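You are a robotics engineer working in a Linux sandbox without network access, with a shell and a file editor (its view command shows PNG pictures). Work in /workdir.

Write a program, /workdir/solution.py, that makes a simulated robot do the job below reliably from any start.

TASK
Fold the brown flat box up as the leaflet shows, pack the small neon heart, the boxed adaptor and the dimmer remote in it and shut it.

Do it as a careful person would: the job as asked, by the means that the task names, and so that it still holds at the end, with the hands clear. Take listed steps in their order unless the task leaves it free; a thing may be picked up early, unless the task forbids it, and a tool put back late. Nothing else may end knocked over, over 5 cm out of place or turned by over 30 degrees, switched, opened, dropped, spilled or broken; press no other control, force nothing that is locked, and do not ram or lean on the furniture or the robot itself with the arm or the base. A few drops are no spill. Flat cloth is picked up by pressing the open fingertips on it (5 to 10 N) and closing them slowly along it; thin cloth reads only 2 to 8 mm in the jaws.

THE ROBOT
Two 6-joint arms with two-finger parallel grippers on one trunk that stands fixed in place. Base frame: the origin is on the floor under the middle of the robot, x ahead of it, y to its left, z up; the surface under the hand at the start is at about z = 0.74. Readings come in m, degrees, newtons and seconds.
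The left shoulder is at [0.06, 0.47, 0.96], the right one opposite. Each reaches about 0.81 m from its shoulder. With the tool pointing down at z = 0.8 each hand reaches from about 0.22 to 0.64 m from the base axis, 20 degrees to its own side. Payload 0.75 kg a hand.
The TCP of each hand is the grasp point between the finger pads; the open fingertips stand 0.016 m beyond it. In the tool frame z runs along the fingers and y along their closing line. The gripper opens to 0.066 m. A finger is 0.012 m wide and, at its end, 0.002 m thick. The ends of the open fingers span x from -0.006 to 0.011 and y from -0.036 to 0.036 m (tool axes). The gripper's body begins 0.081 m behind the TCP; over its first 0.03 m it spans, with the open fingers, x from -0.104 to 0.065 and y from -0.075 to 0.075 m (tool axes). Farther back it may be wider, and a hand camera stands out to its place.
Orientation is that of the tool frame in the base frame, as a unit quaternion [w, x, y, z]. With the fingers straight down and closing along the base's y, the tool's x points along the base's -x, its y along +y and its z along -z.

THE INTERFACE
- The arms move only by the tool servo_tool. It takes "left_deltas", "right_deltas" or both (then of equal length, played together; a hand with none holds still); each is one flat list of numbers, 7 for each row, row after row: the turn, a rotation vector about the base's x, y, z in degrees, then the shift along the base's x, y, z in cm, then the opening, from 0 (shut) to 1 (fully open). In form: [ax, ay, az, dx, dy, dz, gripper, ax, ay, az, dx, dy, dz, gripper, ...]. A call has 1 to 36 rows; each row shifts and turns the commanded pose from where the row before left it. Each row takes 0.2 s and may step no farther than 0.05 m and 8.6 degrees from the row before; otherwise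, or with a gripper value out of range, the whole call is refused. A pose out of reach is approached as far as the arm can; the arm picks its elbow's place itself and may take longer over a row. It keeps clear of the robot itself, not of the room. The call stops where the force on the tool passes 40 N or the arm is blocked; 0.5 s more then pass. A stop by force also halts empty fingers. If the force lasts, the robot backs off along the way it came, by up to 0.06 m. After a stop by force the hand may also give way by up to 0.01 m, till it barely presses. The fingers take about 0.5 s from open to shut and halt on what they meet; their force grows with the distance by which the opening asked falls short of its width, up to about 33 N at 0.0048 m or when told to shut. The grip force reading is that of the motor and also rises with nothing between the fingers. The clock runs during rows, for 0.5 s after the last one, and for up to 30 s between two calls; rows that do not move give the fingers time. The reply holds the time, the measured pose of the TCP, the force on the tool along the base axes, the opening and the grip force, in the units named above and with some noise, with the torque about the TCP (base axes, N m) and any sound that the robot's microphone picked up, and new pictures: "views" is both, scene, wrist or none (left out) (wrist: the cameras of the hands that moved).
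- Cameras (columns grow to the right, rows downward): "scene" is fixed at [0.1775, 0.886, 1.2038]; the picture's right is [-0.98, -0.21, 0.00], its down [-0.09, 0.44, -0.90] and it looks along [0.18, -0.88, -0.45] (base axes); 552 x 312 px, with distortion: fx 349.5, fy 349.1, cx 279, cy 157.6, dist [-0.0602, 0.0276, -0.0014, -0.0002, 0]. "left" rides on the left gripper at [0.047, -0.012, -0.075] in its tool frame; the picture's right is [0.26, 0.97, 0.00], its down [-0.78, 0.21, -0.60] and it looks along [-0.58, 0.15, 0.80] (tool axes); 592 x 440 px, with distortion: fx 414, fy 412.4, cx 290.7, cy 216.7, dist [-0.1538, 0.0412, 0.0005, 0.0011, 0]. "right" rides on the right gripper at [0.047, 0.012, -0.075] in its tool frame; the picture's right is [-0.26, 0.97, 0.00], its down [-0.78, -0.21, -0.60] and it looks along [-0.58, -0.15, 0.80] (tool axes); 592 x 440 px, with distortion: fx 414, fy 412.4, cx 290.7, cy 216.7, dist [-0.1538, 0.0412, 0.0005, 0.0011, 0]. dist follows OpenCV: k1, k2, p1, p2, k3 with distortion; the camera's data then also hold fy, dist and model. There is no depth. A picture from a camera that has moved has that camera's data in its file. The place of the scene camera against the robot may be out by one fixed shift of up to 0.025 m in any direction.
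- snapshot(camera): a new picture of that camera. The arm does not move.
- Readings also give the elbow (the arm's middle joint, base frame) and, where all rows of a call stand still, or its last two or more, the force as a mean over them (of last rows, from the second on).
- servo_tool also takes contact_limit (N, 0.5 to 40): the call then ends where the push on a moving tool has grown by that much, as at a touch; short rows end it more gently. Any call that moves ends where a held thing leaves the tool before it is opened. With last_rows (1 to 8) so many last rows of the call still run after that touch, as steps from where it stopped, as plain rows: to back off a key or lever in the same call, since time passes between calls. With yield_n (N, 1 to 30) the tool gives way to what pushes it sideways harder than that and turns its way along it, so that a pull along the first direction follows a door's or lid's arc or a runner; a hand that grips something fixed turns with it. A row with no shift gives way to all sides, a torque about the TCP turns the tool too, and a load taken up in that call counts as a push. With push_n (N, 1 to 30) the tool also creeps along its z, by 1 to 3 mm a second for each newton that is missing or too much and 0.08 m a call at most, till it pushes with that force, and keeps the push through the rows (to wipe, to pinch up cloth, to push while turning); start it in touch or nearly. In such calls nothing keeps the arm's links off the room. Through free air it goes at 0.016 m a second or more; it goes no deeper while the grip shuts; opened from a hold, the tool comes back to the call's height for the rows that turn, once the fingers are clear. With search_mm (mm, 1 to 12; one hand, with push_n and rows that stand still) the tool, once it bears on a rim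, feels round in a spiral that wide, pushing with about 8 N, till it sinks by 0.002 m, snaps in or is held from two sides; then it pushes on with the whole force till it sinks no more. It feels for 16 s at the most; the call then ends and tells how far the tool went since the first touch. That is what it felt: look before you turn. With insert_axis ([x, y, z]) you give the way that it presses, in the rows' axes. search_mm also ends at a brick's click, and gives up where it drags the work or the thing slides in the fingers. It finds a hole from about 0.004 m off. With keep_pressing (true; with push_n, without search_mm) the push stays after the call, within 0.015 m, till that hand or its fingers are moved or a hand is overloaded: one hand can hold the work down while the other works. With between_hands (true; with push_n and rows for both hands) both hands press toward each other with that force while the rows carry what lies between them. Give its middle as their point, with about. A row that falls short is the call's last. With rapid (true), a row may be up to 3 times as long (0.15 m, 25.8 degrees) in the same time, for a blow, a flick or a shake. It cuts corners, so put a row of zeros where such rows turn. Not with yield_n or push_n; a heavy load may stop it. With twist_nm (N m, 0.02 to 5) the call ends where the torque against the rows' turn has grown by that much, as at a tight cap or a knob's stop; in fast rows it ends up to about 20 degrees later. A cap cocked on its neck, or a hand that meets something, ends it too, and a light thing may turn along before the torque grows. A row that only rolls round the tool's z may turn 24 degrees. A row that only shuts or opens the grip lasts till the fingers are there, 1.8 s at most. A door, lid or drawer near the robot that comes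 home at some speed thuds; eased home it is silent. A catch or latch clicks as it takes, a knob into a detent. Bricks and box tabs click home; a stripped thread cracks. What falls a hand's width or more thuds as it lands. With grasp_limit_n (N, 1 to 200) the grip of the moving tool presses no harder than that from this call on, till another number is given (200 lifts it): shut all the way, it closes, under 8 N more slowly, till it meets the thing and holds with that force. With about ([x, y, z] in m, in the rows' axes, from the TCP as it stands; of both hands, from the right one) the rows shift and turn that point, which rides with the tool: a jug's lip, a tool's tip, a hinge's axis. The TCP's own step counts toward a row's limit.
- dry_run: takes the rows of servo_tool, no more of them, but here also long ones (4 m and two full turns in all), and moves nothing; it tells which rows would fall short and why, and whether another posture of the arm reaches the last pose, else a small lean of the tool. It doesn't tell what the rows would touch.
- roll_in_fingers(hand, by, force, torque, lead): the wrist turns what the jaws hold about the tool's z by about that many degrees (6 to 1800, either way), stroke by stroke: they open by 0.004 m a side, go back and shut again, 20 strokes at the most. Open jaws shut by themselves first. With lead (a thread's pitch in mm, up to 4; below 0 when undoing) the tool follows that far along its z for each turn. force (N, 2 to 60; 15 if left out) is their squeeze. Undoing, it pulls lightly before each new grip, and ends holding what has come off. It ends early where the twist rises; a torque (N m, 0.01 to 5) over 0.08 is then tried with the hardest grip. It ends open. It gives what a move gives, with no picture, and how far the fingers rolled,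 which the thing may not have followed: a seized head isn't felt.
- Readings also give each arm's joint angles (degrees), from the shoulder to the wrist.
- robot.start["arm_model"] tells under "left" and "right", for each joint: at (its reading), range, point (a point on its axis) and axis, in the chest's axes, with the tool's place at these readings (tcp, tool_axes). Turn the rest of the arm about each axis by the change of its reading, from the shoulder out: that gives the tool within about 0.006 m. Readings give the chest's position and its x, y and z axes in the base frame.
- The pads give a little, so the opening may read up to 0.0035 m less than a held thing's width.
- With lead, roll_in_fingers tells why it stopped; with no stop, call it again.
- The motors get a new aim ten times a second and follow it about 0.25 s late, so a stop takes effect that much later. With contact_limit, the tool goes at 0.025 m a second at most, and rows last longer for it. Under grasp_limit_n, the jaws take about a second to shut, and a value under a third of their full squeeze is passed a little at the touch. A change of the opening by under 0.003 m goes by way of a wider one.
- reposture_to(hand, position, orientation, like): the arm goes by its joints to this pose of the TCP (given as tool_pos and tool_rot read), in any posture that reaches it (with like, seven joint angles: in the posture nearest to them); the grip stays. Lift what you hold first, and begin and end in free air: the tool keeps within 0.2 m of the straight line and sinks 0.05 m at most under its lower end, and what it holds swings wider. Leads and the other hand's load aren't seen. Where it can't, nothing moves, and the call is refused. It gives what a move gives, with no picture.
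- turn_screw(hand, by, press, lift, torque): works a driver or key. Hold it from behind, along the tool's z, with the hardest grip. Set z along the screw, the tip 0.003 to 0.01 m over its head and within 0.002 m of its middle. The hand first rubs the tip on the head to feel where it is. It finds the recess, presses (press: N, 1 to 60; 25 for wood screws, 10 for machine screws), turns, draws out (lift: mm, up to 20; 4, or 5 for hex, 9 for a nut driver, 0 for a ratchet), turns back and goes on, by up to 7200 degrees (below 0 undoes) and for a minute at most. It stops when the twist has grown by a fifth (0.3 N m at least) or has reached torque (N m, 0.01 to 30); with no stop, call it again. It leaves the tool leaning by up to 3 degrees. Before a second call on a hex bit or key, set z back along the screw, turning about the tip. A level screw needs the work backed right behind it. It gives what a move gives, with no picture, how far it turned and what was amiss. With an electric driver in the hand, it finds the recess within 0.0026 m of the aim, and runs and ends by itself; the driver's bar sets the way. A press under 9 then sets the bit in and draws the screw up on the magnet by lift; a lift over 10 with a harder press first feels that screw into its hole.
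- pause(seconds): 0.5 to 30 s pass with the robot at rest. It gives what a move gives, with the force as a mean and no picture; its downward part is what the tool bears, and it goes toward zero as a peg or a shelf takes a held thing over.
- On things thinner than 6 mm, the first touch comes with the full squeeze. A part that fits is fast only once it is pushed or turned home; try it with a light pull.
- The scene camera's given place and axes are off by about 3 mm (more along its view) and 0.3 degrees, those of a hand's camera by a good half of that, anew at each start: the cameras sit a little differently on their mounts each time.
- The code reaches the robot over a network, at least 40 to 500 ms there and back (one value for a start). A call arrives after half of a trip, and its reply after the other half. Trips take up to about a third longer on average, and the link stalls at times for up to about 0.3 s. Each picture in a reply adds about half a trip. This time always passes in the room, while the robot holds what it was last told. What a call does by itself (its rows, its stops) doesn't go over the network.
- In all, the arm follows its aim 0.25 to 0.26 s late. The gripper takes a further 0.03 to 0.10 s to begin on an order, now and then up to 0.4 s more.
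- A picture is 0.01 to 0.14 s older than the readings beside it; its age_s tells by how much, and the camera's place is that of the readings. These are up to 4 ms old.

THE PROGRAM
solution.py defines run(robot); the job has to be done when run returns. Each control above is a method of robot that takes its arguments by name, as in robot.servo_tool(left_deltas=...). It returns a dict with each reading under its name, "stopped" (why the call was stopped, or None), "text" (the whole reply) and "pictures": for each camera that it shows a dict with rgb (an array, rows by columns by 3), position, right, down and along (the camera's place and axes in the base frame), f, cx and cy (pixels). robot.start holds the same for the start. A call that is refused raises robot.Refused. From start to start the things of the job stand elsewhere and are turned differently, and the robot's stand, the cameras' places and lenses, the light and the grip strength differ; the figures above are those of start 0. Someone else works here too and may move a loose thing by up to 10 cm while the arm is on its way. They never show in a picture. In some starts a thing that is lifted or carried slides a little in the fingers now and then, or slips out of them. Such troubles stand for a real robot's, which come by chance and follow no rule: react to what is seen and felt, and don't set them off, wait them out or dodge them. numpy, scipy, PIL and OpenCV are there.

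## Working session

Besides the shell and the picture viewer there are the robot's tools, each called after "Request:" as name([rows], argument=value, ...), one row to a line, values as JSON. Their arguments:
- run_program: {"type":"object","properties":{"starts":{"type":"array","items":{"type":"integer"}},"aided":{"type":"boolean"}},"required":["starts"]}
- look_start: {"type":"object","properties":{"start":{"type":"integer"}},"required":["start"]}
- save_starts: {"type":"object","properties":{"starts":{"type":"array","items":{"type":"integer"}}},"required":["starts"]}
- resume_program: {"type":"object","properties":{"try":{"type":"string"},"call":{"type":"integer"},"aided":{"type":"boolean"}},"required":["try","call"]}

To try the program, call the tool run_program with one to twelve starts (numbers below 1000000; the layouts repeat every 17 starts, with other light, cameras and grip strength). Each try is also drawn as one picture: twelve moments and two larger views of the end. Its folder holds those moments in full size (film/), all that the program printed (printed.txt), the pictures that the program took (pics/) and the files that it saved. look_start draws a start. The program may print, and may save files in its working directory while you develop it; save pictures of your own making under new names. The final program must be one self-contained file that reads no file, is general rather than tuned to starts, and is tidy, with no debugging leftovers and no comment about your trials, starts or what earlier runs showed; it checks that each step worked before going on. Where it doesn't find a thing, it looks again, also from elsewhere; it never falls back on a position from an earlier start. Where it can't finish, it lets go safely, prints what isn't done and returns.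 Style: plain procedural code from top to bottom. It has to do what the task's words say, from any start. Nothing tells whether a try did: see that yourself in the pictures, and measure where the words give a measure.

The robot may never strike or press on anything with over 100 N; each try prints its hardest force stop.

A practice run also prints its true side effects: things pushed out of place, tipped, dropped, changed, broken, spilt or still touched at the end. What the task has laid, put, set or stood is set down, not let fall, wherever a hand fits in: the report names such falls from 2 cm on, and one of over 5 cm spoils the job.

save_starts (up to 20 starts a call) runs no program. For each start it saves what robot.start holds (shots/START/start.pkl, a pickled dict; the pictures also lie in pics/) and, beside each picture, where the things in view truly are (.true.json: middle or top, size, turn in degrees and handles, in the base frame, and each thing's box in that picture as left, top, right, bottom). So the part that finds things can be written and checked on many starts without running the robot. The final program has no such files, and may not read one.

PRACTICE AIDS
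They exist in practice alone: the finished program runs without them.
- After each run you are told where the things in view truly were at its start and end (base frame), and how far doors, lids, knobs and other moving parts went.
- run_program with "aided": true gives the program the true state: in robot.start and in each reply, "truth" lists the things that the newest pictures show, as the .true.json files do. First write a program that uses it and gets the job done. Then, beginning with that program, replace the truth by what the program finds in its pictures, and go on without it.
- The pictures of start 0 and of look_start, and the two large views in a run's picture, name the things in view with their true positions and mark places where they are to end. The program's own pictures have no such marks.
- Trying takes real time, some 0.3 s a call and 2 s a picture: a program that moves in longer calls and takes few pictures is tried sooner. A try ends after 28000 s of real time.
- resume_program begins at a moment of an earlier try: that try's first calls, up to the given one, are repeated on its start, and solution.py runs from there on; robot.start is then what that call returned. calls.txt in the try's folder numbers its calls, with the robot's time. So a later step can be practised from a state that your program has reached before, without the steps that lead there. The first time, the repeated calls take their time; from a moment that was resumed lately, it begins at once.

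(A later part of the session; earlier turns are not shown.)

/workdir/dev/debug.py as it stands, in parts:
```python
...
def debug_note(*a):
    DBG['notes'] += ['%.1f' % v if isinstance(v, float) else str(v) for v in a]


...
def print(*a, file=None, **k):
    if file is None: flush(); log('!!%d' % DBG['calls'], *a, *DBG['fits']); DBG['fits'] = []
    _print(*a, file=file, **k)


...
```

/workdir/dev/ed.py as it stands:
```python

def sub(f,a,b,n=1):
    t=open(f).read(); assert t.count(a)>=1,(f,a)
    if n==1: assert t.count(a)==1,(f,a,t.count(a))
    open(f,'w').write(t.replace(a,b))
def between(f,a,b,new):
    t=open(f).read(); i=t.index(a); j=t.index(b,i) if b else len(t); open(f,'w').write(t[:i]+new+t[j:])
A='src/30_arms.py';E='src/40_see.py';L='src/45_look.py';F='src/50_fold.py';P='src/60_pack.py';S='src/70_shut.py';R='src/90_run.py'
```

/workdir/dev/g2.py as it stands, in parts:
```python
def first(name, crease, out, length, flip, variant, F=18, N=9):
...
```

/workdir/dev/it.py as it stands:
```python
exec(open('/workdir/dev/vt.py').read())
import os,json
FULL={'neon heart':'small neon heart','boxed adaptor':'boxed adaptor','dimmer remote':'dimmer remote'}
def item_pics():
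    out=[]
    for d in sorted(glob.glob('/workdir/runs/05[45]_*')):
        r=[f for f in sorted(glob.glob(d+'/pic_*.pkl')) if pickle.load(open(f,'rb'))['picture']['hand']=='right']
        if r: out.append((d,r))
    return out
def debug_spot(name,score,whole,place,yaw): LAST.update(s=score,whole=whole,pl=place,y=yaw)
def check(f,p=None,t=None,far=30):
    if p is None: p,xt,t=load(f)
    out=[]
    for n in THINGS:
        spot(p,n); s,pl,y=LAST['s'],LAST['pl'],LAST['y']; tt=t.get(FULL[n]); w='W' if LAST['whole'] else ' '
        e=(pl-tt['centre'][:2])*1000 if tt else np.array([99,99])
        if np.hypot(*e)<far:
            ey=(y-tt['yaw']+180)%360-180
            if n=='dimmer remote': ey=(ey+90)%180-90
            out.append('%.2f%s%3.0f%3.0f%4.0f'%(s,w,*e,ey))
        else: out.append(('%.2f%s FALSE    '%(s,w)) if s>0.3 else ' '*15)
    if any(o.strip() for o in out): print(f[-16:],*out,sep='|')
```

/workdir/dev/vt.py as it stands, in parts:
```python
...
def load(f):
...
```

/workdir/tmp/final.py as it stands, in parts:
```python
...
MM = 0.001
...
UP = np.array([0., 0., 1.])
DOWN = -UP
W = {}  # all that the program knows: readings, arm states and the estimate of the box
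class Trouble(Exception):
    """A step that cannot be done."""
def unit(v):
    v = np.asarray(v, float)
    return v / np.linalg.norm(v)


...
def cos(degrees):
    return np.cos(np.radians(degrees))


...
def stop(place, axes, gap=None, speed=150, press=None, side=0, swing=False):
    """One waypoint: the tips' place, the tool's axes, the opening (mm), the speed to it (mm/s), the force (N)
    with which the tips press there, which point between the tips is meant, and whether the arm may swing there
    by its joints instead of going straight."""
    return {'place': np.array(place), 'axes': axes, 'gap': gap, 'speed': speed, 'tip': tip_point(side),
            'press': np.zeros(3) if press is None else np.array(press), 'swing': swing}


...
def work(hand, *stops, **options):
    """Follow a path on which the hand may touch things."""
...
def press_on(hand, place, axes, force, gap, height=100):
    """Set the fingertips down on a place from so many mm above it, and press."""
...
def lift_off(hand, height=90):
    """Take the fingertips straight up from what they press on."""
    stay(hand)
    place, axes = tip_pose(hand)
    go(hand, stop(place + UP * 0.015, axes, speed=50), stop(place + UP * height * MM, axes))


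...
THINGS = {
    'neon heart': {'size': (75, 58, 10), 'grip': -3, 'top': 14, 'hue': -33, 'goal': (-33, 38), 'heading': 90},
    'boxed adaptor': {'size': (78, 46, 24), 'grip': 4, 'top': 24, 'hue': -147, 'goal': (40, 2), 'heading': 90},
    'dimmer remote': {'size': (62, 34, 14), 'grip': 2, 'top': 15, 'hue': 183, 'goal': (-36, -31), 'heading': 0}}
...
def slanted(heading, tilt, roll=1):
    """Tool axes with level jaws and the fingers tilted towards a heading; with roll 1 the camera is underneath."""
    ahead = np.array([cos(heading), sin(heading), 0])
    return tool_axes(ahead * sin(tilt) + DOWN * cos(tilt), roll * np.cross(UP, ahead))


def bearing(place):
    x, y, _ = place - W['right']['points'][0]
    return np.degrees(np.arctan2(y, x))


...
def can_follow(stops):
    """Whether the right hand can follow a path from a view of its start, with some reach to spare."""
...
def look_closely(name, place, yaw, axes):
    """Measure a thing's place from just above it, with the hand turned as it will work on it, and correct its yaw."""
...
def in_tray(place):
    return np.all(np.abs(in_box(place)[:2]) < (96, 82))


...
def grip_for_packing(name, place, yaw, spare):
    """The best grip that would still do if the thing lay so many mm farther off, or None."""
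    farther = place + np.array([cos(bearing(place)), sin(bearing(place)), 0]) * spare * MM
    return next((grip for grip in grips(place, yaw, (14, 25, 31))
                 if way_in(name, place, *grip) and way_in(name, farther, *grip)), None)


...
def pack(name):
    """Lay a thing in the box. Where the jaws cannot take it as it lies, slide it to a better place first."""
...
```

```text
truly, at the end (base frame, m): brown flat box middle [0.354, 0.066, 0.741], turned 0.0 degrees; boxed adaptor middle [0.39, 0.068, 0.755], turned 89.0 degrees; pink light bar middle [0.34, -0.355, 0.749], turned -90.0 degrees; green light bar middle [0.295, -0.355, 0.749], turned -90.0 degrees; blue light bar middle [0.25, -0.355, 0.749], turned -90.0 degrees; slotted deck middle [0.475, -0.35, 0.773], turned -90.0 degrees; deck rest middle [0.475, -0.35, 0.75], turned -90.0 degrees; brown flat box wall top middle [0.353, -0.013, 0.794], turned to 91.8 degrees (shut 90.0, open 0.0); brown flat box front wall middle [0.353, -0.016, 0.768], turned to 89.5 degrees (shut 90.0, open 0.0); brown flat box inner wall middle [0.353, -0.009, 0.768], turned to 87.9 degrees (shut 90.0, open 0.0); brown flat box lid flap middle [0.353, -0.004, 0.767], turned to 84.9 degrees (shut 90.0, open 0.0); brown flat box right front ear middle [0.421, -0.013, 0.768], turned to 89.6 degrees (shut 90.0, open 0.0); thumb nut middle [0.26, -0.485, 0.747], turned 90.0 degrees; brown flat box back wall middle [0.354, 0.149, 0.768], turned to 87.7 degrees (shut 90.0, open 0.0); brown flat box left back ear middle [0.287, 0.145, 0.768], turned to 89.5 degrees (shut 90.0, open 0.0); brown flat box right back ear middle [0.422, 0.144, 0.768], turned to 89.5 degrees (shut 90.0, open 0.0)
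truly, parts that move: brown flat box right side turns from 90 (shut) to 0 (open) degrees: 0 at the start, 0 to 141.7 on the way, 89.6 at the end; brown flat box front wall turns from 90 (shut) to 0 (open) degrees: -0 at the start, -2.6 to 91.3 on the way, 89.5 at the end; brown flat box back wall turns from 90 (shut) to 0 (open) degrees: -0 at the start, -1.7 to 90.5 on the way, 87.7 at the end; brown flat box right front ear turns from 90 (shut) to 0 (open) degrees: -0 at the start, -11.5 to 148.5 on the way, 89.6 at the end; brown flat box wall top turns from 90 (shut) to 0 (open) degrees: -0 at the start, -0.2 to 97.4 on the way, 91.8 at the end; brown flat box right back ear turns from 90 (shut) to 0 (open) degrees: 0 at the start, -11.7 to 149.3 on the way, 89.5 at the end; brown flat box left side turns from 90 (shut) to 0 (open) degrees: 0 at the start, 0 to 142.3 on the way, 89.6 at the end; brown flat box inner wall turns from 90 (shut) to 0 (open) degrees: -0 at the start, -0 to 106.3 on the way, 87.9 at the end

start 65: the program ran to its end; ended at 1072 s after 496 calls; force stops 0; side effects: none; picture: runs/082_start65/film.png
truly, at the start (base frame, m): brown flat box middle [0.373, 0.08, 0.741], turned -9.0 degrees; small neon heart middle [0.521, -0.21, 0.749], turned 4.0 degrees; brown flat box inside top [0.374, 0.082, 0.743], turned -9.0 degrees; boxed adaptor middle [0.314, -0.298, 0.752], turned -71.0 degrees; dimmer remote middle [0.295, -0.203, 0.748], turned -31.0 degrees; pink light bar middle [0.34, -0.455, 0.749], turned -90.0 degrees; green light bar middle [0.295, -0.455, 0.749], turned -90.0 degrees; brown flat box inner wall middle [0.348, -0.086, 0.741], turned to -0.0 degrees (shut 90.0, open 0.0); brown flat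 box left side middle [0.252, 0.099, 0.741], turned to 0.0 degrees (shut 90.0, open 0.0); slotted deck middle [0.475, -0.45, 0.773], turned -90.0 degrees; brown flat box front wall middle [0.357, -0.027, 0.741], turned to -0.0 degrees (shut 90.0, open 0.0); brown flat box back wall middle [0.39, 0.187, 0.741], turned to -0.0 degrees (shut 90.0, open 0.0); blue light bar middle [0.25, -0.455, 0.749], turned -90.0 degrees; deck rest middle [0.475, -0.45, 0.75], turned -90.0 degrees; brown flat box wall top middle [0.352, -0.057, 0.741], turned to -0.0 degrees (shut 90.0, open 0.0); brown flat box left front ear middle [0.235, -0.007, 0.741], turned to -0.0 degrees (shut 90.0, open 0.0)
truly, at the end (base frame, m): brown flat box middle [0.353, 0.06, 0.741], turned 3.0 degrees; small neon heart middle [0.318, 0.097, 0.752], turned 94.0 degrees; boxed adaptor middle [0.395, 0.07, 0.755], turned -87.0 degrees; brown flat box wall top middle [0.357, -0.019, 0.794], turned to 90.9 degrees (shut 90.0, open 0.0); brown flat box front wall middle [0.357, -0.022, 0.768], turned to 89.5 degrees (shut 90.0, open 0.0); brown flat box inner wall middle [0.357, -0.015, 0.768], turned to 88.3 degrees (shut 90.0, open 0.0); pink light bar middle [0.34, -0.455, 0.749], turned -90.0 degrees; green light bar middle [0.295, -0.455, 0.749], turned -90.0 degrees; brown flat box lid flap middle [0.357, -0.011, 0.767], turned to 85.7 degrees (shut 90.0, open 0.0); brown flat box right front ear middle [0.424, -0.015, 0.768], turned to 89.6 degrees (shut 90.0, open 0.0); blue light bar middle [0.25, -0.455, 0.749], turned -90.0 degrees; slotted deck middle [0.475, -0.45, 0.773], turned -90.0 degrees; deck rest middle [0.475, -0.45, 0.75], turned -90.0 degrees; brown flat box back wall middle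 [0.348, 0.142, 0.768], turned to 87.9 degrees (shut 90.0, open 0.0); brown flat box right back ear middle [0.415, 0.142, 0.768], turned to 89.5 degrees (shut 90.0, open 0.0); brown flat box left back ear middle [0.281, 0.134, 0.768], turned to 89.5 degrees (shut 90.0, open 0.0)
truly, parts that move: brown flat box inner wall turns from 90 (shut) to 0 (open) degrees: -0 at the start, -0 to 110 on the way, 88.3 at the end; brown flat box left side turns from 90 (shut) to 0 (open) degrees: 0 at the start, 0 to 142.8 on the way, 89.6 at the end; brown flat box front wall turns from 90 (shut) to 0 (open) degrees: -0 at the start, -3.1 to 91.4 on the way, 89.5 at the end; brown flat box back wall turns from 90 (shut) to 0 (open) degrees: -0 at the start, -1.7 to 90.5 on the way, 87.9 at the end; brown flat box wall top turns from 90 (shut) to 0 (open) degrees: -0 at the start, -0.3 to 97.3 on the way, 90.9 at the end; brown flat box left front ear turns from 90 (shut) to 0 (open) degrees: -0 at the start, -14 to 150.7 on the way, 89.6 at the end; brown flat box left back ear turns from 90 (shut) to 0 (open) degrees: 0 at the start, -14.2 to 149.7 on the way, 89.5 at the end; brown flat box right side turns from 90 (shut) to 0 (open) degrees: 0 at the start, 0 to 141 on the way, 89.6 at the end

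start 56: the program ran to its end; ended at 1986 s after 883 calls; force stops 0; side effects: none; picture: runs/082_start56/film.png
truly, at the start (base frame, m): brown flat box middle [0.328, 0.222, 0.741], turned -36.0 degrees; small neon heart middle [0.538, 0.046, 0.749], turned 112.0 degrees; brown flat box inside top [0.329, 0.223, 0.743], turned -36.0 degrees; boxed adaptor middle [0.353, -0.083, 0.752], turned -92.0 degrees; dimmer remote middle [0.247, -0.056, 0.748], turned -119.0 degrees; brown flat box right front ear middle [0.365, 0.062, 0.741], turned to -0.0 degrees (shut 90.0, open 0.0); brown flat box back wall middle [0.392, 0.309, 0.741], turned to -0.0 degrees (shut 90.0, open 0.0); brown flat box right back ear middle [0.491, 0.236, 0.741], turned to 0.0 degrees (shut 90.0, open 0.0); brown flat box lid middle [0.453, 0.392, 0.741], turned to 0.0 degrees (shut 90.0, open 0.0); brown flat box inner wall middle [0.23, 0.086, 0.741], turned to -0.0 degrees (shut 90.0, open 0.0); brown flat box right lid wing middle [0.545, 0.329, 0.741], turned to 0.0 degrees (shut 90.0, open 0.0); brown flat box wall top middle [0.247, 0.11, 0.741], turned to -0.0 degrees (shut 90.0, open 0.0); brown flat box right side middle [0.428, 0.149, 0.741], turned to 0.0 degrees (shut 90.0, open 0.0); brown flat box front wall middle [0.265, 0.134, 0.741], turned to -0.0 degrees (shut 90.0, open 0.0); brown flat box left back ear middle [0.292, 0.381, 0.741], turned to 0.0 degrees (shut 90.0, open 0.0); slotted deck middle [0.425, -0.3, 0.773], turned -90.0 degrees
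truly, at the end (base frame, m): brown flat box middle [0.326, 0.063, 0.741], turned -6.0 degrees; small neon heart middle [0.301, 0.105, 0.752], turned 83.0 degrees; boxed adaptor middle [0.37, 0.07, 0.755], turned -96.0 degrees; pink light bar middle [0.29, -0.305, 0.749], turned -90.0 degrees; slotted deck middle [0.425, -0.3, 0.773], turned -90.0 degrees; green light bar middle [0.245, -0.305, 0.749], turned -90.0 degrees; deck rest middle [0.425, -0.3, 0.75], turned -90.0 degrees; blue light bar middle [0.2, -0.305, 0.749], turned -90.0 degrees; brown flat box wall top middle [0.318, -0.015, 0.794], turned to 92.4 degrees (shut 90.0, open 0.0); brown flat box front wall middle [0.318, -0.019, 0.768], turned to 89.5 degrees (shut 90.0, open 0.0); brown flat box right front ear middle [0.385, -0.022, 0.768], turned to 89.6 degrees (shut 90.0, open 0.0); brown flat box inner wall middle [0.318, -0.011, 0.768], turned to 86.8 degrees (shut 90.0, open 0.0); thumb nut middle [0.21, -0.435, 0.747], turned 90.0 degrees; brown flat box lid flap middle [0.319, -0.007, 0.767], turned to 85.4 degrees (shut 90.0, open 0.0); brown flat box back wall middle [0.335, 0.145, 0.768], turned to 87.7 degrees (shut 90.0, open 0.0); brown flat box left back ear middle [0.268, 0.148, 0.768], turned to 89.5 degrees (shut 90.0, open 0.0)
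truly, parts that move: brown flat box right front ear turns from 90 (shut) to 0 (open) degrees: -0 at the start, -10.7 to 148.7 on the way, 89.6 at the end; brown flat box back wall turns from 90 (shut) to 0 (open) degrees: -0 at the start, -1.7 to 90.5 on the way, 87.7 at the end; brown flat box right back ear turns from 90 (shut) to 0 (open) degrees: 0 at the start, -10.9 to 148.7 on the way, 89.5 at the end; brown flat box lid turns from 90 (shut) to 0 (open) degrees: 0 at the start, -3.8 to 94.4 on the way, 94.3 at the end; brown flat box inner wall turns from 90 (shut) to 0 (open) degrees: -0 at the start, -0 to 110 on the way, 86.8 at the end; brown flat box right lid wing turns from 90 (shut) to 0 (open) degrees: 0 at the start, -0.3 to 151.3 on the way, 89.7 at the end; brown flat box wall top turns from 90 (shut) to 0 (open) degrees: -0 at the start, -0.2 to 97.8 on the way, 92.4 at the end; brown flat box right side turns from 90 (shut) to 0 (open) degrees: 0 at the start, 0 to 141.3 on the way, 89.6 at the end
Once more, because the neon heart is not where it was
Once more, because the neon heart is not where it was
Once more, because the neon heart is not where it was
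Once more, because the neon heart is not where it was
Once more, because the neon heart is not where it was
Once more, because the neon heart is not where it was
Once more, because the neon heart is not where it was
Once more, because the neon heart is not where it was
Once more, because the neon heart is not where it was
Once more, because the neon heart is not where it was
Once more, because the neon heart is not packed
Once more, because the neon heart is not where it was
Once more, because the neon heart is not where it was
Once more, because the neon heart is not where it was
Once more, because the right hand cannot reach [0.5 0.  0.7]

start 61: the program ran to its end; ended at 933 s after 455 calls; force stops 0; side effects: none; picture: runs/082_start61/film.png
truly, at the start (base frame, m): brown flat box middle [0.373, 0.114, 0.741], turned -7.0 degrees; small neon heart middle [0.565, -0.19, 0.749], turned 135.0 degrees; brown flat box inside top [0.373, 0.116, 0.743], turned -7.0 degrees; boxed adaptor middle [0.468, -0.15, 0.752], turned -102.0 degrees; dimmer remote middle [0.302, -0.223, 0.748], turned -89.0 degrees; brown flat box inner wall middle [0.352, -0.052, 0.741], turned to -0.0 degrees (shut 90.0, open 0.0); brown flat box wall top middle [0.356, -0.023, 0.741], turned to -0.0 degrees (shut 90.0, open 0.0); brown flat box left front ear middle [0.238, 0.022, 0.741], turned to -0.0 degrees (shut 90.0, open 0.0); brown flat box left side middle [0.25, 0.129, 0.741], turned to -0.0 degrees (shut 90.0, open 0.0); brown flat box front wall middle [0.36, 0.007, 0.741], turned to -0.0 degrees (shut 90.0, open 0.0); brown flat box right front ear middle [0.482, -0.008, 0.741], turned to -0.0 degrees (shut 90.0, open 0.0); brown flat box left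 back ear middle [0.263, 0.236, 0.741], turned to 0.0 degrees (shut 90.0, open 0.0); brown flat box back wall middle [0.386, 0.221, 0.741], turned to -0.0 degrees (shut 90.0, open 0.0); brown flat box right side middle [0.495, 0.099, 0.741], turned to 0.0 degrees (shut 90.0, open 0.0); green light bar middle [0.345, -0.405, 0.749], turned -90.0 degrees; blue light bar middle [0.3, -0.405, 0.749], turned -90.0 degrees
truly, at the end (base frame, m): brown flat box middle [0.349, 0.054, 0.741], turned -3.0 degrees; small neon heart middle [0.32, 0.094, 0.752], turned -93.0 degrees; boxed adaptor middle [0.392, 0.056, 0.755], turned -93.0 degrees; green light bar middle [0.345, -0.405, 0.749], turned -90.0 degrees; blue light bar middle [0.3, -0.405, 0.749], turned -90.0 degrees; pink light bar middle [0.39, -0.405, 0.749], turned -90.0 degrees; brown flat box wall top middle [0.344, -0.024, 0.794], turned to 90.9 degrees (shut 90.0, open 0.0); brown flat box front wall middle [0.344, -0.027, 0.768], turned to 89.5 degrees (shut 90.0, open 0.0); brown flat box inner wall middle [0.345, -0.02, 0.768], turned to 88.3 degrees (shut 90.0, open 0.0); brown flat box lid flap middle [0.345, -0.016, 0.772], turned to 87.1 degrees (shut 90.0, open 0.0); brown flat box right front ear middle [0.412, -0.028, 0.768], turned to 89.6 degrees (shut 90.0, open 0.0); slotted deck middle [0.576, -0.351, 0.773], turned -83.0 degrees; brown flat box back wall middle [0.353, 0.137, 0.768], turned to 87.6 degrees (shut 90.0, open 0.0); brown flat box left back ear middle [0.285, 0.136, 0.768], turned to 89.5 degrees (shut 90.0, open 0.0); deck rest middle [0.576, -0.351, 0.75], turned -83.0 degrees; brown flat box lid middle [0.349, 0.061, 0.794], turned to 92.7 degrees (shut 90.0, open 0.0)
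truly, parts that move: brown flat box inner wall turns from 90 (shut) to 0 (open) degrees: -0 at the start, -0 to 109.8 on the way, 88.3 at the end; brown flat box wall top turns from 90 (shut) to 0 (open) degrees: -0 at the start, -0.4 to 97.7 on the way, 90.9 at the end; brown flat box left front ear turns from 90 (shut) to 0 (open) degrees: -0 at the start, -12 to 149.1 on the way, 89.6 at the end; brown flat box left side turns from 90 (shut) to 0 (open) degrees: -0 at the start, -0 to 141.9 on the way, 89.4 at the end; brown flat box front wall turns from 90 (shut) to 0 (open) degrees: -0 at the start, -1.2 to 91.5 on the way, 89.5 at the end; brown flat box right front ear turns from 90 (shut) to 0 (open) degrees: -0 at the start, -9.3 to 147.6 on the way, 89.6 at the end; brown flat box left back ear turns from 90 (shut) to 0 (open) degrees: 0 at the start, -12.2 to 149.6 on the way, 89.5 at the end; brown flat box back wall turns from 90 (shut) to 0 (open) degrees: -0 at the start, -1.7 to 90.5 on the way, 87.6 at the end

start 55: the program ran to its end; ended at 1039 s after 471 calls; force stops 0; side effects: none; picture: runs/082_start55/film.png
truly, at the start (base frame, m): brown flat box middle [0.391, 0.135, 0.741], turned -10.0 degrees; small neon heart middle [0.578, -0.184, 0.749], turned 95.0 degrees; brown flat box inside top [0.391, 0.137, 0.743], turned -10.0 degrees; boxed adaptor middle [0.445, -0.15, 0.752], turned -106.0 degrees; dimmer remote middle [0.322, -0.143, 0.748], turned -102.0 degrees; brown flat box inner wall middle [0.363, -0.03, 0.741], turned to -0.0 degrees (shut 90.0, open 0.0); brown flat box wall top middle [0.368, -0.001, 0.741], turned to -0.0 degrees (shut 90.0, open 0.0); brown flat box front wall middle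 [0.373, 0.029, 0.741], turned to -0.0 degrees (shut 90.0, open 0.0); brown flat box left side middle [0.269, 0.156, 0.741], turned to 0.0 degrees (shut 90.0, open 0.0); brown flat box left front ear middle [0.252, 0.05, 0.741], turned to -0.0 degrees (shut 90.0, open 0.0); brown flat box left back ear middle [0.288, 0.262, 0.741], turned to 0.0 degrees (shut 90.0, open 0.0); brown flat box back wall middle [0.409, 0.242, 0.741], turned to -0.0 degrees (shut 90.0, open 0.0); brown flat box right front ear middle [0.494, 0.009, 0.741], turned to -0.0 degrees (shut 90.0, open 0.0); pink light bar middle [0.34, -0.355, 0.749], turned -90.0 degrees; green light bar middle [0.295, -0.355, 0.749], turned -90.0 degrees; blue light bar middle [0.25, -0.355, 0.749], turned -90.0 degrees
truly, at the end (base frame, m): brown flat box middle [0.341, 0.078, 0.741], turned 0.0 degrees; small neon heart middle [0.313, 0.116, 0.752], turned 89.0 degrees; boxed adaptor middle [0.381, 0.084, 0.755], turned -89.0 degrees; pink light bar middle [0.34, -0.355, 0.749], turned -90.0 degrees; green light bar middle [0.295, -0.355, 0.749], turned -90.0 degrees; blue light bar middle [0.25, -0.355, 0.749], turned -90.0 degrees; slotted deck middle [0.475, -0.35, 0.773], turned -90.0 degrees; deck rest middle [0.475, -0.35, 0.75], turned -90.0 degrees; brown flat box wall top middle [0.341, 0.0, 0.794], turned to 93.5 degrees (shut 90.0, open 0.0); brown flat box inner wall middle [0.341, 0.003, 0.768], turned to 87.0 degrees (shut 90.0, open 0.0); brown flat box back wall middle [0.341, 0.161, 0.768], turned to 87.7 degrees (shut 90.0, open 0.0); brown flat box lid flap middle [0.341, 0.008, 0.766], turned to 83.9 degrees (shut 90.0, open 0.0); brown flat box right front ear middle [0.408, 0.0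, 0.768], turned to 89.6 degrees (shut 90.0, open 0.0); brown flat box left back ear middle [0.274, 0.157, 0.768], turned to 89.5 degrees (shut 90.0, open 0.0); thumb nut middle [0.26, -0.485, 0.747], turned 90.0 degrees; brown flat box right back ear middle [0.408, 0.157, 0.768], turned to 89.5 degrees (shut 90.0, open 0.0)
truly, parts that move: brown flat box inner wall turns from 90 (shut) to 0 (open) degrees: -0 at the start, -0 to 110.3 on the way, 87 at the end; brown flat box wall top turns from 90 (shut) to 0 (open) degrees: -0 at the start, -0.1 to 98.2 on the way, 93.5 at the end; brown flat box front wall turns from 90 (shut) to 0 (open) degrees: -0 at the start, -1.3 to 91.4 on the way, 89.5 at the end; brown flat box left side turns from 90 (shut) to 0 (open) degrees: 0 at the start, 0 to 142.4 on the way, 89.8 at the end; brown flat box left front ear turns from 90 (shut) to 0 (open) degrees: -0 at the start, -13 to 148.5 on the way, 89.6 at the end; brown flat box left back ear turns from 90 (shut) to 0 (open) degrees: 0 at the start, -13.2 to 149 on the way, 89.5 at the end; brown flat box back wall turns from 90 (shut) to 0 (open) degrees: -0 at the start, -1.7 to 90.5 on the way, 87.7 at the end; brown flat box right front ear turns from 90 (shut) to 0 (open) degrees: -0 at the start, -7.9 to 145.3 on the way, 89.6 at the end

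start 67: the program ran to its end; ended at 2608 s after 1247 calls; force stops 0; side effects: none; picture: runs/082_start67/film.png
truly, at the start (base frame, m): brown flat box middle [0.352, 0.135, 0.741], turned -5.0 degrees; small neon heart middle [0.608, -0.166, 0.749], turned 160.0 degrees; brown flat box inside top [0.353, 0.136, 0.743], turned -5.0 degrees; boxed adaptor middle [0.422, -0.121, 0.752], turned 12.0 degrees; dimmer remote middle [0.319, -0.109, 0.748], turned -68.0 degrees; brown flat box left side middle [0.23, 0.146, 0.741], turned to 0.0 degrees (shut 90.0, open 0.0); brown flat box back wall middle [0.362, 0.243, 0.741], turned to -0.0 degrees (shut 90.0, open 0.0); brown flat box left back ear middle [0.24, 0.253, 0.741], turned to 0.0 degrees (shut 90.0, open 0.0); brown flat box front wall middle [0.343, 0.027, 0.741], turned to -0.0 degrees (shut 90.0, open 0.0); brown flat box left front ear middle [0.22, 0.039, 0.741], turned to -0.0 degrees (shut 90.0, open 0.0); brown flat box wall top middle [0.34, -0.003, 0.741], turned to -0.0 degrees (shut 90.0, open 0.0); brown flat box right side middle [0.475, 0.124, 0.741], turned to 0.0 degrees (shut 90.0, open 0.0); brown flat box right back ear middle [0.485, 0.231, 0.741], turned to 0.0 degrees (shut 90.0, open 0.0); brown flat box inner wall middle [0.337, -0.032, 0.741], turned to -0.0 degrees (shut 90.0, open 0.0); brown flat box lid middle [0.371, 0.345, 0.741], turned to 0.0 degrees (shut 90.0, open 0.0); brown flat box right front ear middle [0.465, 0.016, 0.741], turned to -0.0 degrees (shut 90.0, open 0.0)
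truly, at the end (base frame, m): brown flat box middle [0.356, 0.088, 0.741], turned -1.0 degrees; small neon heart middle [0.325, 0.125, 0.752], turned -91.0 degrees; boxed adaptor middle [0.392, 0.089, 0.755], turned 89.0 degrees; dimmer remote middle [0.24, -0.085, 0.748], turned -69.0 degrees; brown flat box lid flap middle [0.358, 0.33, 0.893], turned to 50.4 degrees (shut 90.0, open 0.0); brown flat box lid middle [0.358, 0.27, 0.823], turned to -0.5 degrees (shut 90.0, open 0.0); brown flat box left lid wing middle [0.265, 0.261, 0.841], turned to 87.0 degrees (shut 90.0, open 0.0); brown flat box right lid wing middle [0.45, 0.259, 0.841], turned to 89.1 degrees (shut 90.0, open 0.0); slotted deck middle [0.512, -0.302, 0.773], turned -105.0 degrees; pink light bar middle [0.29, -0.405, 0.749], turned -90.0 degrees; deck rest middle [0.515, -0.298, 0.75], turned -102.0 degrees; green light bar middle [0.245, -0.405, 0.749], turned -90.0 degrees; brown flat box wall top middle [0.355, 0.009, 0.794], turned to 90.7 degrees (shut 90.0, open 0.0); brown flat box back wall middle [0.357, 0.19, 0.758], turned to 39.2 degrees (shut 90.0, open 0.0); brown flat box left back ear middle [0.289, 0.168, 0.768], turned to 88.0 degrees (shut 90.0, open 0.0); brown flat box inner wall middle [0.355, 0.013, 0.768], turned to 88.6 degrees (shut 90.0, open 0.0)
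truly, parts that move: brown flat box left side turns from 90 (shut) to 0 (open) degrees: 0 at the start, 0 to 142.6 on the way, 89.2 at the end; brown flat box back wall turns from 90 (shut) to 0 (open) degrees: -0 at the start, -1.7 to 90.5 on the way, 39.2 at the end; brown flat box left back ear turns from 90 (shut) to 0 (open) degrees: 0 at the start, -13.8 to 149.2 on the way, 88 at the end; brown flat box front wall turns from 90 (shut) to 0 (open) degrees: -0 at the start, -3 to 90.6 on the way, 89.5 at the end; brown flat box left front ear turns from 90 (shut) to 0 (open) degrees: -0 at the start, -13.6 to 149.3 on the way, 89.6 at the end; brown flat box wall top turns from 90 (shut) to 0 (open) degrees: -0 at the start, -0.1 to 98.7 on the way, 90.7 at the end; brown flat box right side turns from 90 (shut) to 0 (open) degrees: 0 at the start, 0 to 140.6 on the way, 89.2 at the end; brown flat box right back ear turns from 90 (shut) to 0 (open) degrees: 0 at the start, -9.5 to 146.7 on the way, 86.4 at the end
Once more, because the right hand has landed on something
Once more, because the dimmer remote cannot be reached
Once more, because the dimmer remote cannot be reached
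Once more, because the dimmer remote cannot be reached
Once more, because the dimmer remote cannot be reached
Once more, because the dimmer remote cannot be reached
Once more, because the dimmer remote cannot be reached
Once more, because the dimmer remote cannot be reached
Once more, because the dimmer remote cannot be reached
Once more, because the dimmer remote cannot be reached
Once more, because the dimmer remote cannot be reached
Once more, because the dimmer remote is not packed
Once more, because the dimmer remote cannot be reached
Once more, because the dimmer remote cannot be reached
Once more, because the dimmer remote cannot be reached
Once more, because the dimmer remote cannot be reached
Once more, because the dimmer remote cannot be reached
Once more, because the dimmer remote cannot be reached
Once more, because the dimmer remote cannot be reached
Once more, because the dimmer remote cannot be reached
Once more, because the dimmer remote cannot be reached
Once more, because the dimmer remote cannot be reached
Once more, because the dimmer remote is not packed
Once more, because the dimmer remote cannot be reached
Once more, because the dimmer remote cannot be reached
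Once more, because the dimmer remote cannot be reached
Once more, because the dimmer remote cannot be reached
Once more, because the dimmer remote cannot be reached
Once more, because the dimmer remote cannot be reached
Once more, because the dimmer remote cannot be reached
Once more, because the dimmer remote cannot be reached
Once more, because the dimmer remote cannot be reached
Once more, because the dimmer remote cannot be reached
Once more, because the dimmer remote is not packed
Once more, because the dimmer remote cannot be reached
Once more, because the dimmer remote cannot be reached
Once more, because the dimmer remote cannot be reached
Once more, because the dimmer remote cannot be reached
Once more, because the dimmer remote cannot be reached
Once more, because the dimmer remote cannot be reached
Once more, because the dimmer remote cannot be reached
Once more, because the dimmer remote cannot be reached
Once more, because the dimmer remote cannot be reached
Once more, because the dimmer remote cannot be reached
gave up the dimmer remote is not packed

start 62: the program ran to its end; ended at 1090 s after 513 calls; force stops 1, the hardest at 40 N; side effects: none; picture: runs/082_start62/film.png
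truly, at the start (base frame, m): brown flat box middle [0.265, 0.179, 0.741], turned -3.0 degrees; small neon heart middle [0.427, -0.029, 0.749], turned -77.0 degrees; brown flat box inside top [0.265, 0.181, 0.743], turned -3.0 degrees; boxed adaptor middle [0.576, 0.004, 0.752], turned 60.0 degrees; dimmer remote middle [0.322, -0.125, 0.748], turned 158.0 degrees; brown flat box inner wall middle [0.256, 0.012, 0.741], turned to -0.0 degrees (shut 90.0, open 0.0); brown flat box wall top middle [0.258, 0.041, 0.741], turned to -0.0 degrees (shut 90.0, open 0.0); brown flat box front wall middle [0.259, 0.071, 0.741], turned to -0.0 degrees (shut 90.0, open 0.0); brown flat box right front ear middle [0.382, 0.065, 0.741], turned to -0.0 degrees (shut 90.0, open 0.0); brown flat box right back ear middle [0.394, 0.28, 0.741], turned to 0.0 degrees (shut 90.0, open 0.0); brown flat box right lid wing middle [0.39, 0.387, 0.741], turned to 0.0 degrees (shut 90.0, open 0.0); leaflet middle [0.64, 0.346, 0.873], turned -85.0 degrees; brown flat box right side middle [0.388, 0.173, 0.741], turned to 0.0 degrees (shut 90.0, open 0.0); brown flat box back wall middle [0.271, 0.288, 0.741], turned to -0.0 degrees (shut 90.0, open 0.0); brown flat box lid middle [0.277, 0.39, 0.741], turned to 0.0 degrees (shut 90.0, open 0.0); pink light bar middle [0.29, -0.305, 0.749], turned -90.0 degrees
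truly, at the end (base frame, m): brown flat box middle [0.349, 0.068, 0.741], turned 2.0 degrees; small neon heart middle [0.317, 0.106, 0.752], turned -87.0 degrees; boxed adaptor middle [0.39, 0.073, 0.755], turned 91.0 degrees; slotted deck middle [0.425, -0.3, 0.773], turned -90.0 degrees; pink light bar middle [0.29, -0.305, 0.749], turned -90.0 degrees; deck rest middle [0.425, -0.3, 0.75], turned -90.0 degrees; green light bar middle [0.245, -0.305, 0.749], turned -90.0 degrees; brown flat box wall top middle [0.351, -0.01, 0.794], turned to 91.4 degrees (shut 90.0, open 0.0); brown flat box front wall middle [0.351, -0.014, 0.768], turned to 89.5 degrees (shut 90.0, open 0.0); brown flat box inner wall middle [0.351, -0.007, 0.768], turned to 87.8 degrees (shut 90.0, open 0.0); brown flat box lid flap middle [0.351, -0.002, 0.771], turned to 86.9 degrees (shut 90.0, open 0.0); brown flat box back wall middle [0.347, 0.151, 0.768], turned to 87.6 degrees (shut 90.0, open 0.0); leaflet middle [0.641, 0.346, 0.873], turned -86.0 degrees; brown flat box right front ear middle [0.418, -0.008, 0.768], turned to 89.6 degrees (shut 90.0, open 0.0); brown flat box left back ear middle [0.279, 0.145, 0.768], turned to 89.5 degrees (shut 90.0, open 0.0); brown flat box right back ear middle [0.414, 0.148, 0.768], turned to 89.5 degrees (shut 90.0, open 0.0)
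truly, parts that move: brown flat box inner wall turns from 90 (shut) to 0 (open) degrees: -0 at the start, -0.1 to 105.2 on the way, 87.8 at the end; brown flat box wall top turns from 90 (shut) to 0 (open) degrees: -0 at the start, -0.1 to 98.2 on the way, 91.4 at the end; brown flat box front wall turns from 90 (shut) to 0 (open) degrees: -0 at the start, -1.6 to 91.1 on the way, 89.5 at the end; brown flat box right front ear turns from 90 (shut) to 0 (open) degrees: -0 at the start, -9.7 to 147.9 on the way, 89.6 at the end; brown flat box right back ear turns from 90 (shut) to 0 (open) degrees: 0 at the start, -9.9 to 149.2 on the way, 89.5 at the end; brown flat box right lid wing turns from 90 (shut) to 0 (open) degrees: 0 at the start, -0.5 to 150.5 on the way, 88.9 at the end; brown flat box right side turns from 90 (shut) to 0 (open) degrees: 0 at the start, 0 to 140.8 on the way, 89.4 at the end; brown flat box back wall turns from 90 (shut) to 0 (open) degrees: -0 at the start, -1.7 to 90.5 on the way, 87.6 at the end
Once more, because the left hand was stopped (stopped in row 6 (left hand): the force on the tool passed its limit at 40 N (the readings are from after the stop); the commanded pose is now the measured one)
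```

```bash
cd /workdir; dev/lg 082_start67 "== 14" 44 150; dev/lg 082_start56 "== 14" 16 150
```

```text
--- runs/082_start67
== 14 374 t737 >> packing the neon heart
L377 t744 (0.354 0.086 -1) r168:0.99
S379  heart 0.78W (0.604 -0.166 159)
S381  heart 0.77W (0.606 -0.172 160)
!!383  the right hand has landed on something
L393 t772 (0.354 0.085 -1) r167:0.99
S395  heart 0.78W (0.605 -0.165 159)
S397  heart 0.77W (0.608 -0.171 160)
    jaws 57.1 jaws 57.1 down [3.2 0.1 5.7] 57.1
L408 t800 (0.353 0.086 -1) r173:0.99
S408  heart 0.83W (0.323 0.126 270)
== 15 408 t800 >> packing the boxed adaptor
L410 t801 (0.353 0.085 -1) r173:0.99
S412 daptor 0.70W (0.416 -0.119 12)
S414 daptor 0.76W (0.418 -0.124 12)
    jaws 45.2 jaws 45.2 down [-1.   1.   6.8] 45.2
L423 t826 (0.354 0.088 -1) r174:0.99
S423 daptor 0.77W (0.390 0.090 89)
== 16 423 t826 >> packing the dimmer remote
L425 t828 (0.354 0.087 -1) r174:0.99
S427 remote 0.72W (0.234 -0.082 291)
!!437  the dimmer remote cannot be reached
L445 t870 (0.354 0.087 -1) r165:0.99
S447 remote 0.72W (0.234 -0.082 291)
!!457  the dimmer remote cannot be reached
L465 t910 (0.354 0.087 -1) r167:0.99
S467 remote 0.72W (0.233 -0.083 291)
!!477  the dimmer remote cannot be reached
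L485 t950 (0.354 0.087 -1) r168:0.99
S487 remote 0.72W (0.233 -0.082 291)
!!497  the dimmer remote cannot be reached
L505 t995 (0.354 0.087 -1) r167:0.99
S507 remote 0.73W (0.233 -0.082 291)
!!517  the dimmer remote cannot be reached
L525 t1041 (0.354 0.087 -1) r168:0.99
S527 remote 0.72W (0.233 -0.083 111)
!!537  the dimmer remote cannot be reached
L545 t1087 (0.354 0.087 -1) r166:1.00
S547 remote 0.72W (0.233 -0.082 291)
!!557  the dimmer remote cannot be reached
L565 t1133 (0.354 0.087 -1) r167:1.00
S567 remote 0.72W (0.233 -0.083 111)
!!577  the dimmer remote cannot be reached
L585 t1178 (0.354 0.087 -1) r167:0.99
--- runs/082_start56
== 14 365 t738 >> packing the neon heart
L368 t745 (0.351 0.082 -1) r178:0.99
S372  heart 0.76W (0.547 0.048 111)
S384  heart 0.49W (0.552 0.049 102)
!!384  the neon heart is not where it was
L394 t812 (0.346 0.086 -2) r168:0.89 r168:0.89 r168:0.89
S398  heart 0.75W (0.546 0.045 111)
S410  heart 0.49W (0.548 0.047 102)
!!410  the neon heart is not where it was
L420 t880 (0.345 0.084 -4) r169:0.89 r169:0.89 r169:0.89
S424  heart 0.75W (0.546 0.046 112)
S436  heart 0.48W (0.548 0.046 103)
!!436  the neon heart is not where it was
L446 t947 (0.343 0.084 -4) r170:0.89 r170:0.89 r170:0.89
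S450  heart 0.75W (0.546 0.047 112)
S462  heart 0.46W (0.548 0.047 101)
```

```bash
cd /workdir; python3 - <<'E'
import pickle,cv2,numpy as np
ims=[]
for s,n in ((56,372),(56,384),(67,427)):
    p=pickle.load(open('runs/082_start%d/pic_%03d.pkl'%(s,n),'rb'))['picture']
    im=p['rgb'][...,::-1].copy(); cv2.putText(im,'%d/%d'%(s,n),(10,30),0,1,(0,0,255),2); ims.append(im)
cv2.imwrite('tmp/a.png',np.hstack(ims))
E
awk '{n=substr($1,2)+0} n>=381 && n<=387' runs/082_start56/moves.txt | cut -c1-130; grep -n -A12 "cannot reach" runs/082_start56/log.txt | cut -c1-120 | head -24; grep -B8 "cannot reach" runs/082_start56/log.txt | cut -c1-120; cat dev/pk.py
```

```text
#381 t764 r [  -9.  -221.5  335.4] e[0.1 0.9 5.1] F[-1. -1. -2.] w64.0 N0 
#383 t798 r [154.7 -81.9  33. ] e[ 1.1 -3.1 -5.5] F[-3. -4.  7.] w63.8 N0 
#385 t799 l [-27.  340.  232.6] e[-0.1  0.4 -1.1] F[ 2. -1.  1.] w65.8 N0 
#386 t801 l [-24.2 339.5 317.6] e[1.  0.3 4. ] F[-1.  0. -2.] w65.8 N0 
#387 t802 l [-25.6 338.8 236.7] e[-0.9  1.4 -3.7] F[-0.  0.  2.] w65.8 N0 
133:!!730 Once more, because the right hand cannot reach [0.5 0.  0.7]
134-L740 t1700 (0.339 0.080 -7) r170:0.92
135-S744  heart 0.74W (0.544 0.043 111)
136-S756  heart 0.62W (0.545 0.045 109)
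137-    slide [ -60.  -103.9    0. ] 34 [ 1.   1.3 12.9]
138-L766 t1766 (0.339 0.082 -7) r175:0.90 r175:0.90 r175:0.90
139-S768  heart 0.73W (0.474 -0.071 108)
140-S770  heart 0.77W (0.473 -0.069 109)
141-    jaws 57.4 jaws 57.2 down [0.3 0.5 4.1] 57.4
142-L779 t1790 (0.338 0.082 -7) r165:0.85 r165:0.85 r165:0.85
143-S779  heart 0.82W (0.312 0.127 82)
144-== 15 779 t1790 >> packing the boxed adaptor
145-L781 t1792 (0.338 0.081 -6) r174:0.90 r174:0.90 r174:0.90
!!676 Once more, because the neon heart is not where it was
L686 t1562 (0.339 0.081 -7) r172:0.90 r172:0.90 r172:0.90
S690  heart 0.75W (0.547 0.046 112)
S702  heart 0.46W (0.547 0.046 99)
!!702 Once more, because the neon heart is not where it was
L712 t1630 (0.339 0.081 -7) r170:0.90 r170:0.90 r170:0.90
S716  heart 0.74W (0.545 0.045 112)
S728  heart 0.60W (0.546 0.046 108)
!!730 Once more, because the right hand cannot reach [0.5 0.  0.7]
exec(open('/workdir/dev/it.py').read())
p,xt,t=load('runs/064_start5/pic_390.pkl'); W['x'][:3]=float(sys.argv[1]),float(sys.argv[2]),0
for k in range(17):
    T={t['name']:t for f in glob.glob('shots/%d/pics/*.true.json'%k) for t in json.load(open(f))['things']}
    out=[]; t0=time.time()
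    for n in THINGS:
        tt=T[FULL[n]]; pl=np.r_[tt['centre'][:2],0.74]; g=grip_for_packing(n,pl,tt["yaw"],8)
        out.append('%4.0f %d %2d'%((g[0]-bearing(pl)+180)%360-180,g[1],g[2]) if g else '   -      ')
    print(k,*out,'%.1f'%(time.time()-t0),sep=' | ')
```

View /workdir/tmp/a.png

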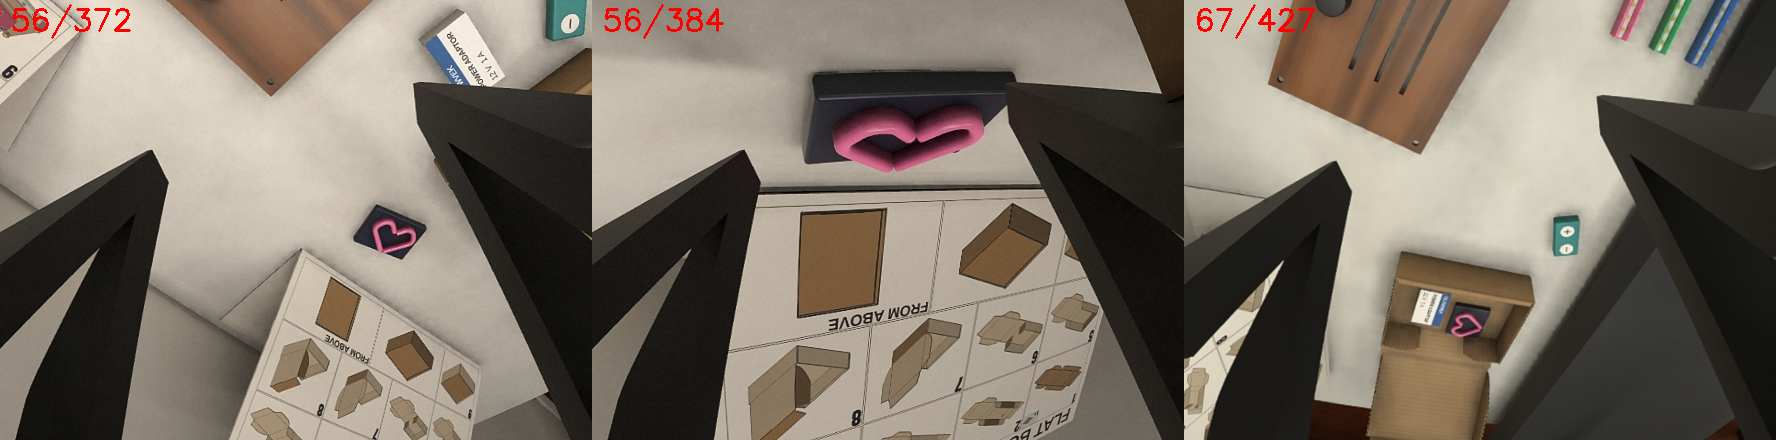

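```bash
cd /workdir; dev/lg 082_start53 "== 14" 22 120; dev/lg 082_start59 "== 15" 8 120; grep -h "heard" runs/082_start5[39]/moves.txt | grep -v click | cut -c1-200; cat dev/it.py | head -20; grep -h "!!" runs/082_start62/log.txt | cut -c1-60; grep -B3 "^#.*40 N" runs/082_start62/log.txt | cut -c1-140
```

```text
--- runs/082_start53
== 14 382 t740 >> packing the neon heart
L385 t747 (0.350 0.085 -0) r169:0.99
S387  heart 0.64W (0.529 -0.152 14)
S389  heart 0.78W (0.530 -0.154 13)
    jaws 57.3
#394 t764 r [ 146.5 -191.6   84. ] e[ 179.5 -229.6    4. ] F[-0. -0. -1.] w20.4 N0 stopped in row 8 (right hand): the he
    jaws 0.0
!!395  the neon heart is not in the hand
L403 t780 (0.349 0.085 -0) r160:0.99
S405  heart 0.63W (0.530 -0.149 20)
S407  heart 0.79W (0.531 -0.147 16)
    jaws 0.0
!!411  the neon heart is not in the hand
L421 t810 (0.350 0.085 -0) r164:0.99
S425  heart 0.79W (0.536 -0.071 17)
S437  heart 0.78W (0.536 -0.072 17)
    slide [40.  0.  0.] 24 [-0.4 -1.2 10.5]
L448 t842 (0.349 0.085 -0) r167:0.99
S452  heart 0.79W (0.569 -0.067 19)
S454  heart 0.78W (0.570 -0.067 19)
    jaws 57.3 jaws 57.3 down [ 1.5 -1.5  3.6] 57.3
L466 t870 (0.350 0.084 -0) r163:1.00
--- runs/082_start59
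== 15 416 t865 >> packing the boxed adaptor
L418 t867 (0.356 0.086 1) r130:0.95
S420 daptor 0.76W (0.467 -0.167 96)
S422 daptor 0.74W (0.466 -0.166 96)
    jaws 0.0
!!426  the boxed adaptor is not in the hand
L436 t897 (0.356 0.086 0) r123:0.96
S438 daptor 0.75W (0.409 -0.091 107)
exec(open('/workdir/dev/vt.py').read())
import os,json
FULL={'neon heart':'small neon heart','boxed adaptor':'boxed adaptor','dimmer remote':'dimmer remote'}
def item_pics():
    out=[]
    for d in sorted(glob.glob('/workdir/runs/05[45]_*')):
        r=[f for f in sorted(glob.glob(d+'/pic_*.pkl')) if pickle.load(open(f,'rb'))['picture']['hand']=='right']
        if r: out.append((d,r))
    return out
def debug_spot(name,score,whole,place,yaw): LAST.update(s=score,whole=whole,pl=place,y=yaw)
def check(f,p=None,t=None,far=30):
    if p is None: p,xt,t=load(f)
    out=[]
    for n in THINGS:
        spot(p,n); s,pl,y=LAST['s'],LAST['pl'],LAST['y']; tt=t.get(FULL[n]); w='W' if LAST['whole'] else ' '
        e=(pl-tt['centre'][:2])*1000 if tt else np.array([99,99])
        if np.hypot(*e)<far:
            ey=(y-tt['yaw']+180)%360-180
            if n=='dimmer remote': ey=(ey+90)%180-90
            out.append('%.2f%s%3.0f%3.0f%4.0f'%(s,w,*e,ey))
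!!10 Once more, because the left hand was stopped (stopped i
== 00 0 t0 >> finding the flat box
#10 t20 l [60.  78.4  4.6] e[-30.5 -26.    0.3] F[-1.  0.  5.] w29.6 N0  stopped in row 6 (left hand): the force on the tool passed its limi
```

```bash
cd /workdir; python3 - <<'E'
import sys; sys.path.insert(0,'dev')
from ed import *
between(P,"def slide(name","def pack(name",'''def sliding_poses(place, yaw):
    """The tool's axes with which the closed fingertips could be set on a thing, the most upright first."""
    poses = [slanted(yaw + 90, 0), slanted(yaw - 90, 0)]
    poses += [slanted(bearing(place) + aside, tilt, roll) for tilt in (12, 24, 34, 42)
              for aside in (0, 30, -30, 70, -70, 110, -110, 180) for roll in (1, -1)]
    return [axes for axes in poses if can_follow([stop(place, axes)])]


def slide(name, place, yaw, shifts):
    """Slide a thing by the first of some shifts that the hand can make, with closed fingertips on its middle."""
    height = UP * THINGS[name]['size'][2] * MM
    poses = sliding_poses(place + height, yaw)
    for shift in shifts if poses else ():
        for axes in poses:
            if can_follow([stop(place + height, axes), stop(place + height + shift, axes)]):
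                # From a pose that leans far the camera sees the thing too slantwise to measure it.
                if axes[:, 2] @ DOWN > cos(30) and not in_tray(place):
                    place = look_closely(name, place, yaw, axes)[0]
                begin = press_on('right', place + height, axes, 7, 2, height=110 if in_tray(place) else 60)
                debug_note('slide', shift / MM, axes[:, 2], (begin - place) / MM)
                work('right', stop(begin + shift, axes, speed=50, press=DOWN * 8 + 2 * unit(shift)))
                lift_off('right', height=70)
                return
    raise Trouble(f'the {name} cannot be reached')


''')
E
cat > dev/cv2map.py <<'E'
exec(open('/workdir/dev/it.py').read())
from multiprocessing import Pool
p,xt,t=load('runs/082_start67/pic_427.pkl'); W['x'][:3]=0.354,0.082,0
def cell(a):
    x,y=a; pl=np.array([x,y,0.74])
    if abs(x-0.354)<0.125 and y>-0.03: return ' box'
    g=sum(bool(grip_for_packing(n,pl,yaw,8)) for n,yaw in (('neon heart',0),('boxed adaptor',45),('dimmer remote',90),('neon heart',135)))
    ps=sliding_poses(pl+UP*0.012,20)
    return ' %d%s'%(g,'%02.0f'%np.degrees(np.arccos(min(1,-ps[0][2,2]))) if ps else '--')
xs=np.arange(0.19,0.70,0.03); ys=np.arange(0.16,-0.43,-0.045)
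with Pool(4) as pool: r=pool.map(cell,[(x,y) for y in ys for x in xs])
print('     ',*['%3.0f'%(x*100) for x in xs])
for i,y in enumerate(ys): print('%5.2f'%y,''.join(r[i*len(xs):(i+1)*len(xs)]),sep='')
E
nproc; time python3 dev/cv2map.py
```

```text
2
       19  22  25  28  31  34  37  40  43  46  49  52  55  58  61  64  67
 0.16 0-- 0-- box box box box box box box box 0-- 0-- 0-- 0-- 0-- 0-- 0--
 0.12 034 112 box box box box box box box box 042 0-- 0-- 0-- 0-- 0-- 0--
 0.07 012 112 box box box box box box box box 034 042 0-- 0-- 0-- 0-- 0--
 0.02 112 212 box box box box box box box box 224 124 034 042 0-- 0-- 0--
-0.02 112 312 box box box box box box box box 312 324 124 134 042 0-- 0--
-0.06 112 312 312 400 400 400 400 400 400 400 300 312 324 224 134 034 0--
-0.11 112 312 312 400 400 400 400 400 400 400 400 400 312 312 224 134 034
-0.15 112 312 312 400 400 400 400 400 400 400 400 400 400 312 212 224 134
-0.20 112 312 312 400 400 400 400 400 400 400 400 400 400 400 312 224 224
-0.24 112 312 312 400 400 400 400 400 400 400 400 400 400 400 412 212 224
-0.29 112 312 312 400 400 400 400 400 400 400 400 400 400 400 400 312 224
-0.33 124 312 312 400 400 400 400 400 400 400 400 400 400 400 400 412 312
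-0.38 034 312 312 400 400 400 400 400 400 400 400 400 400 400 400 400 312
-0.42 024 312 312 400 400 400 400 400 400 400 400 400 400 400 400 400 312
real	2m55.665s
user	5m47.457s
sys	0m0.137s
```

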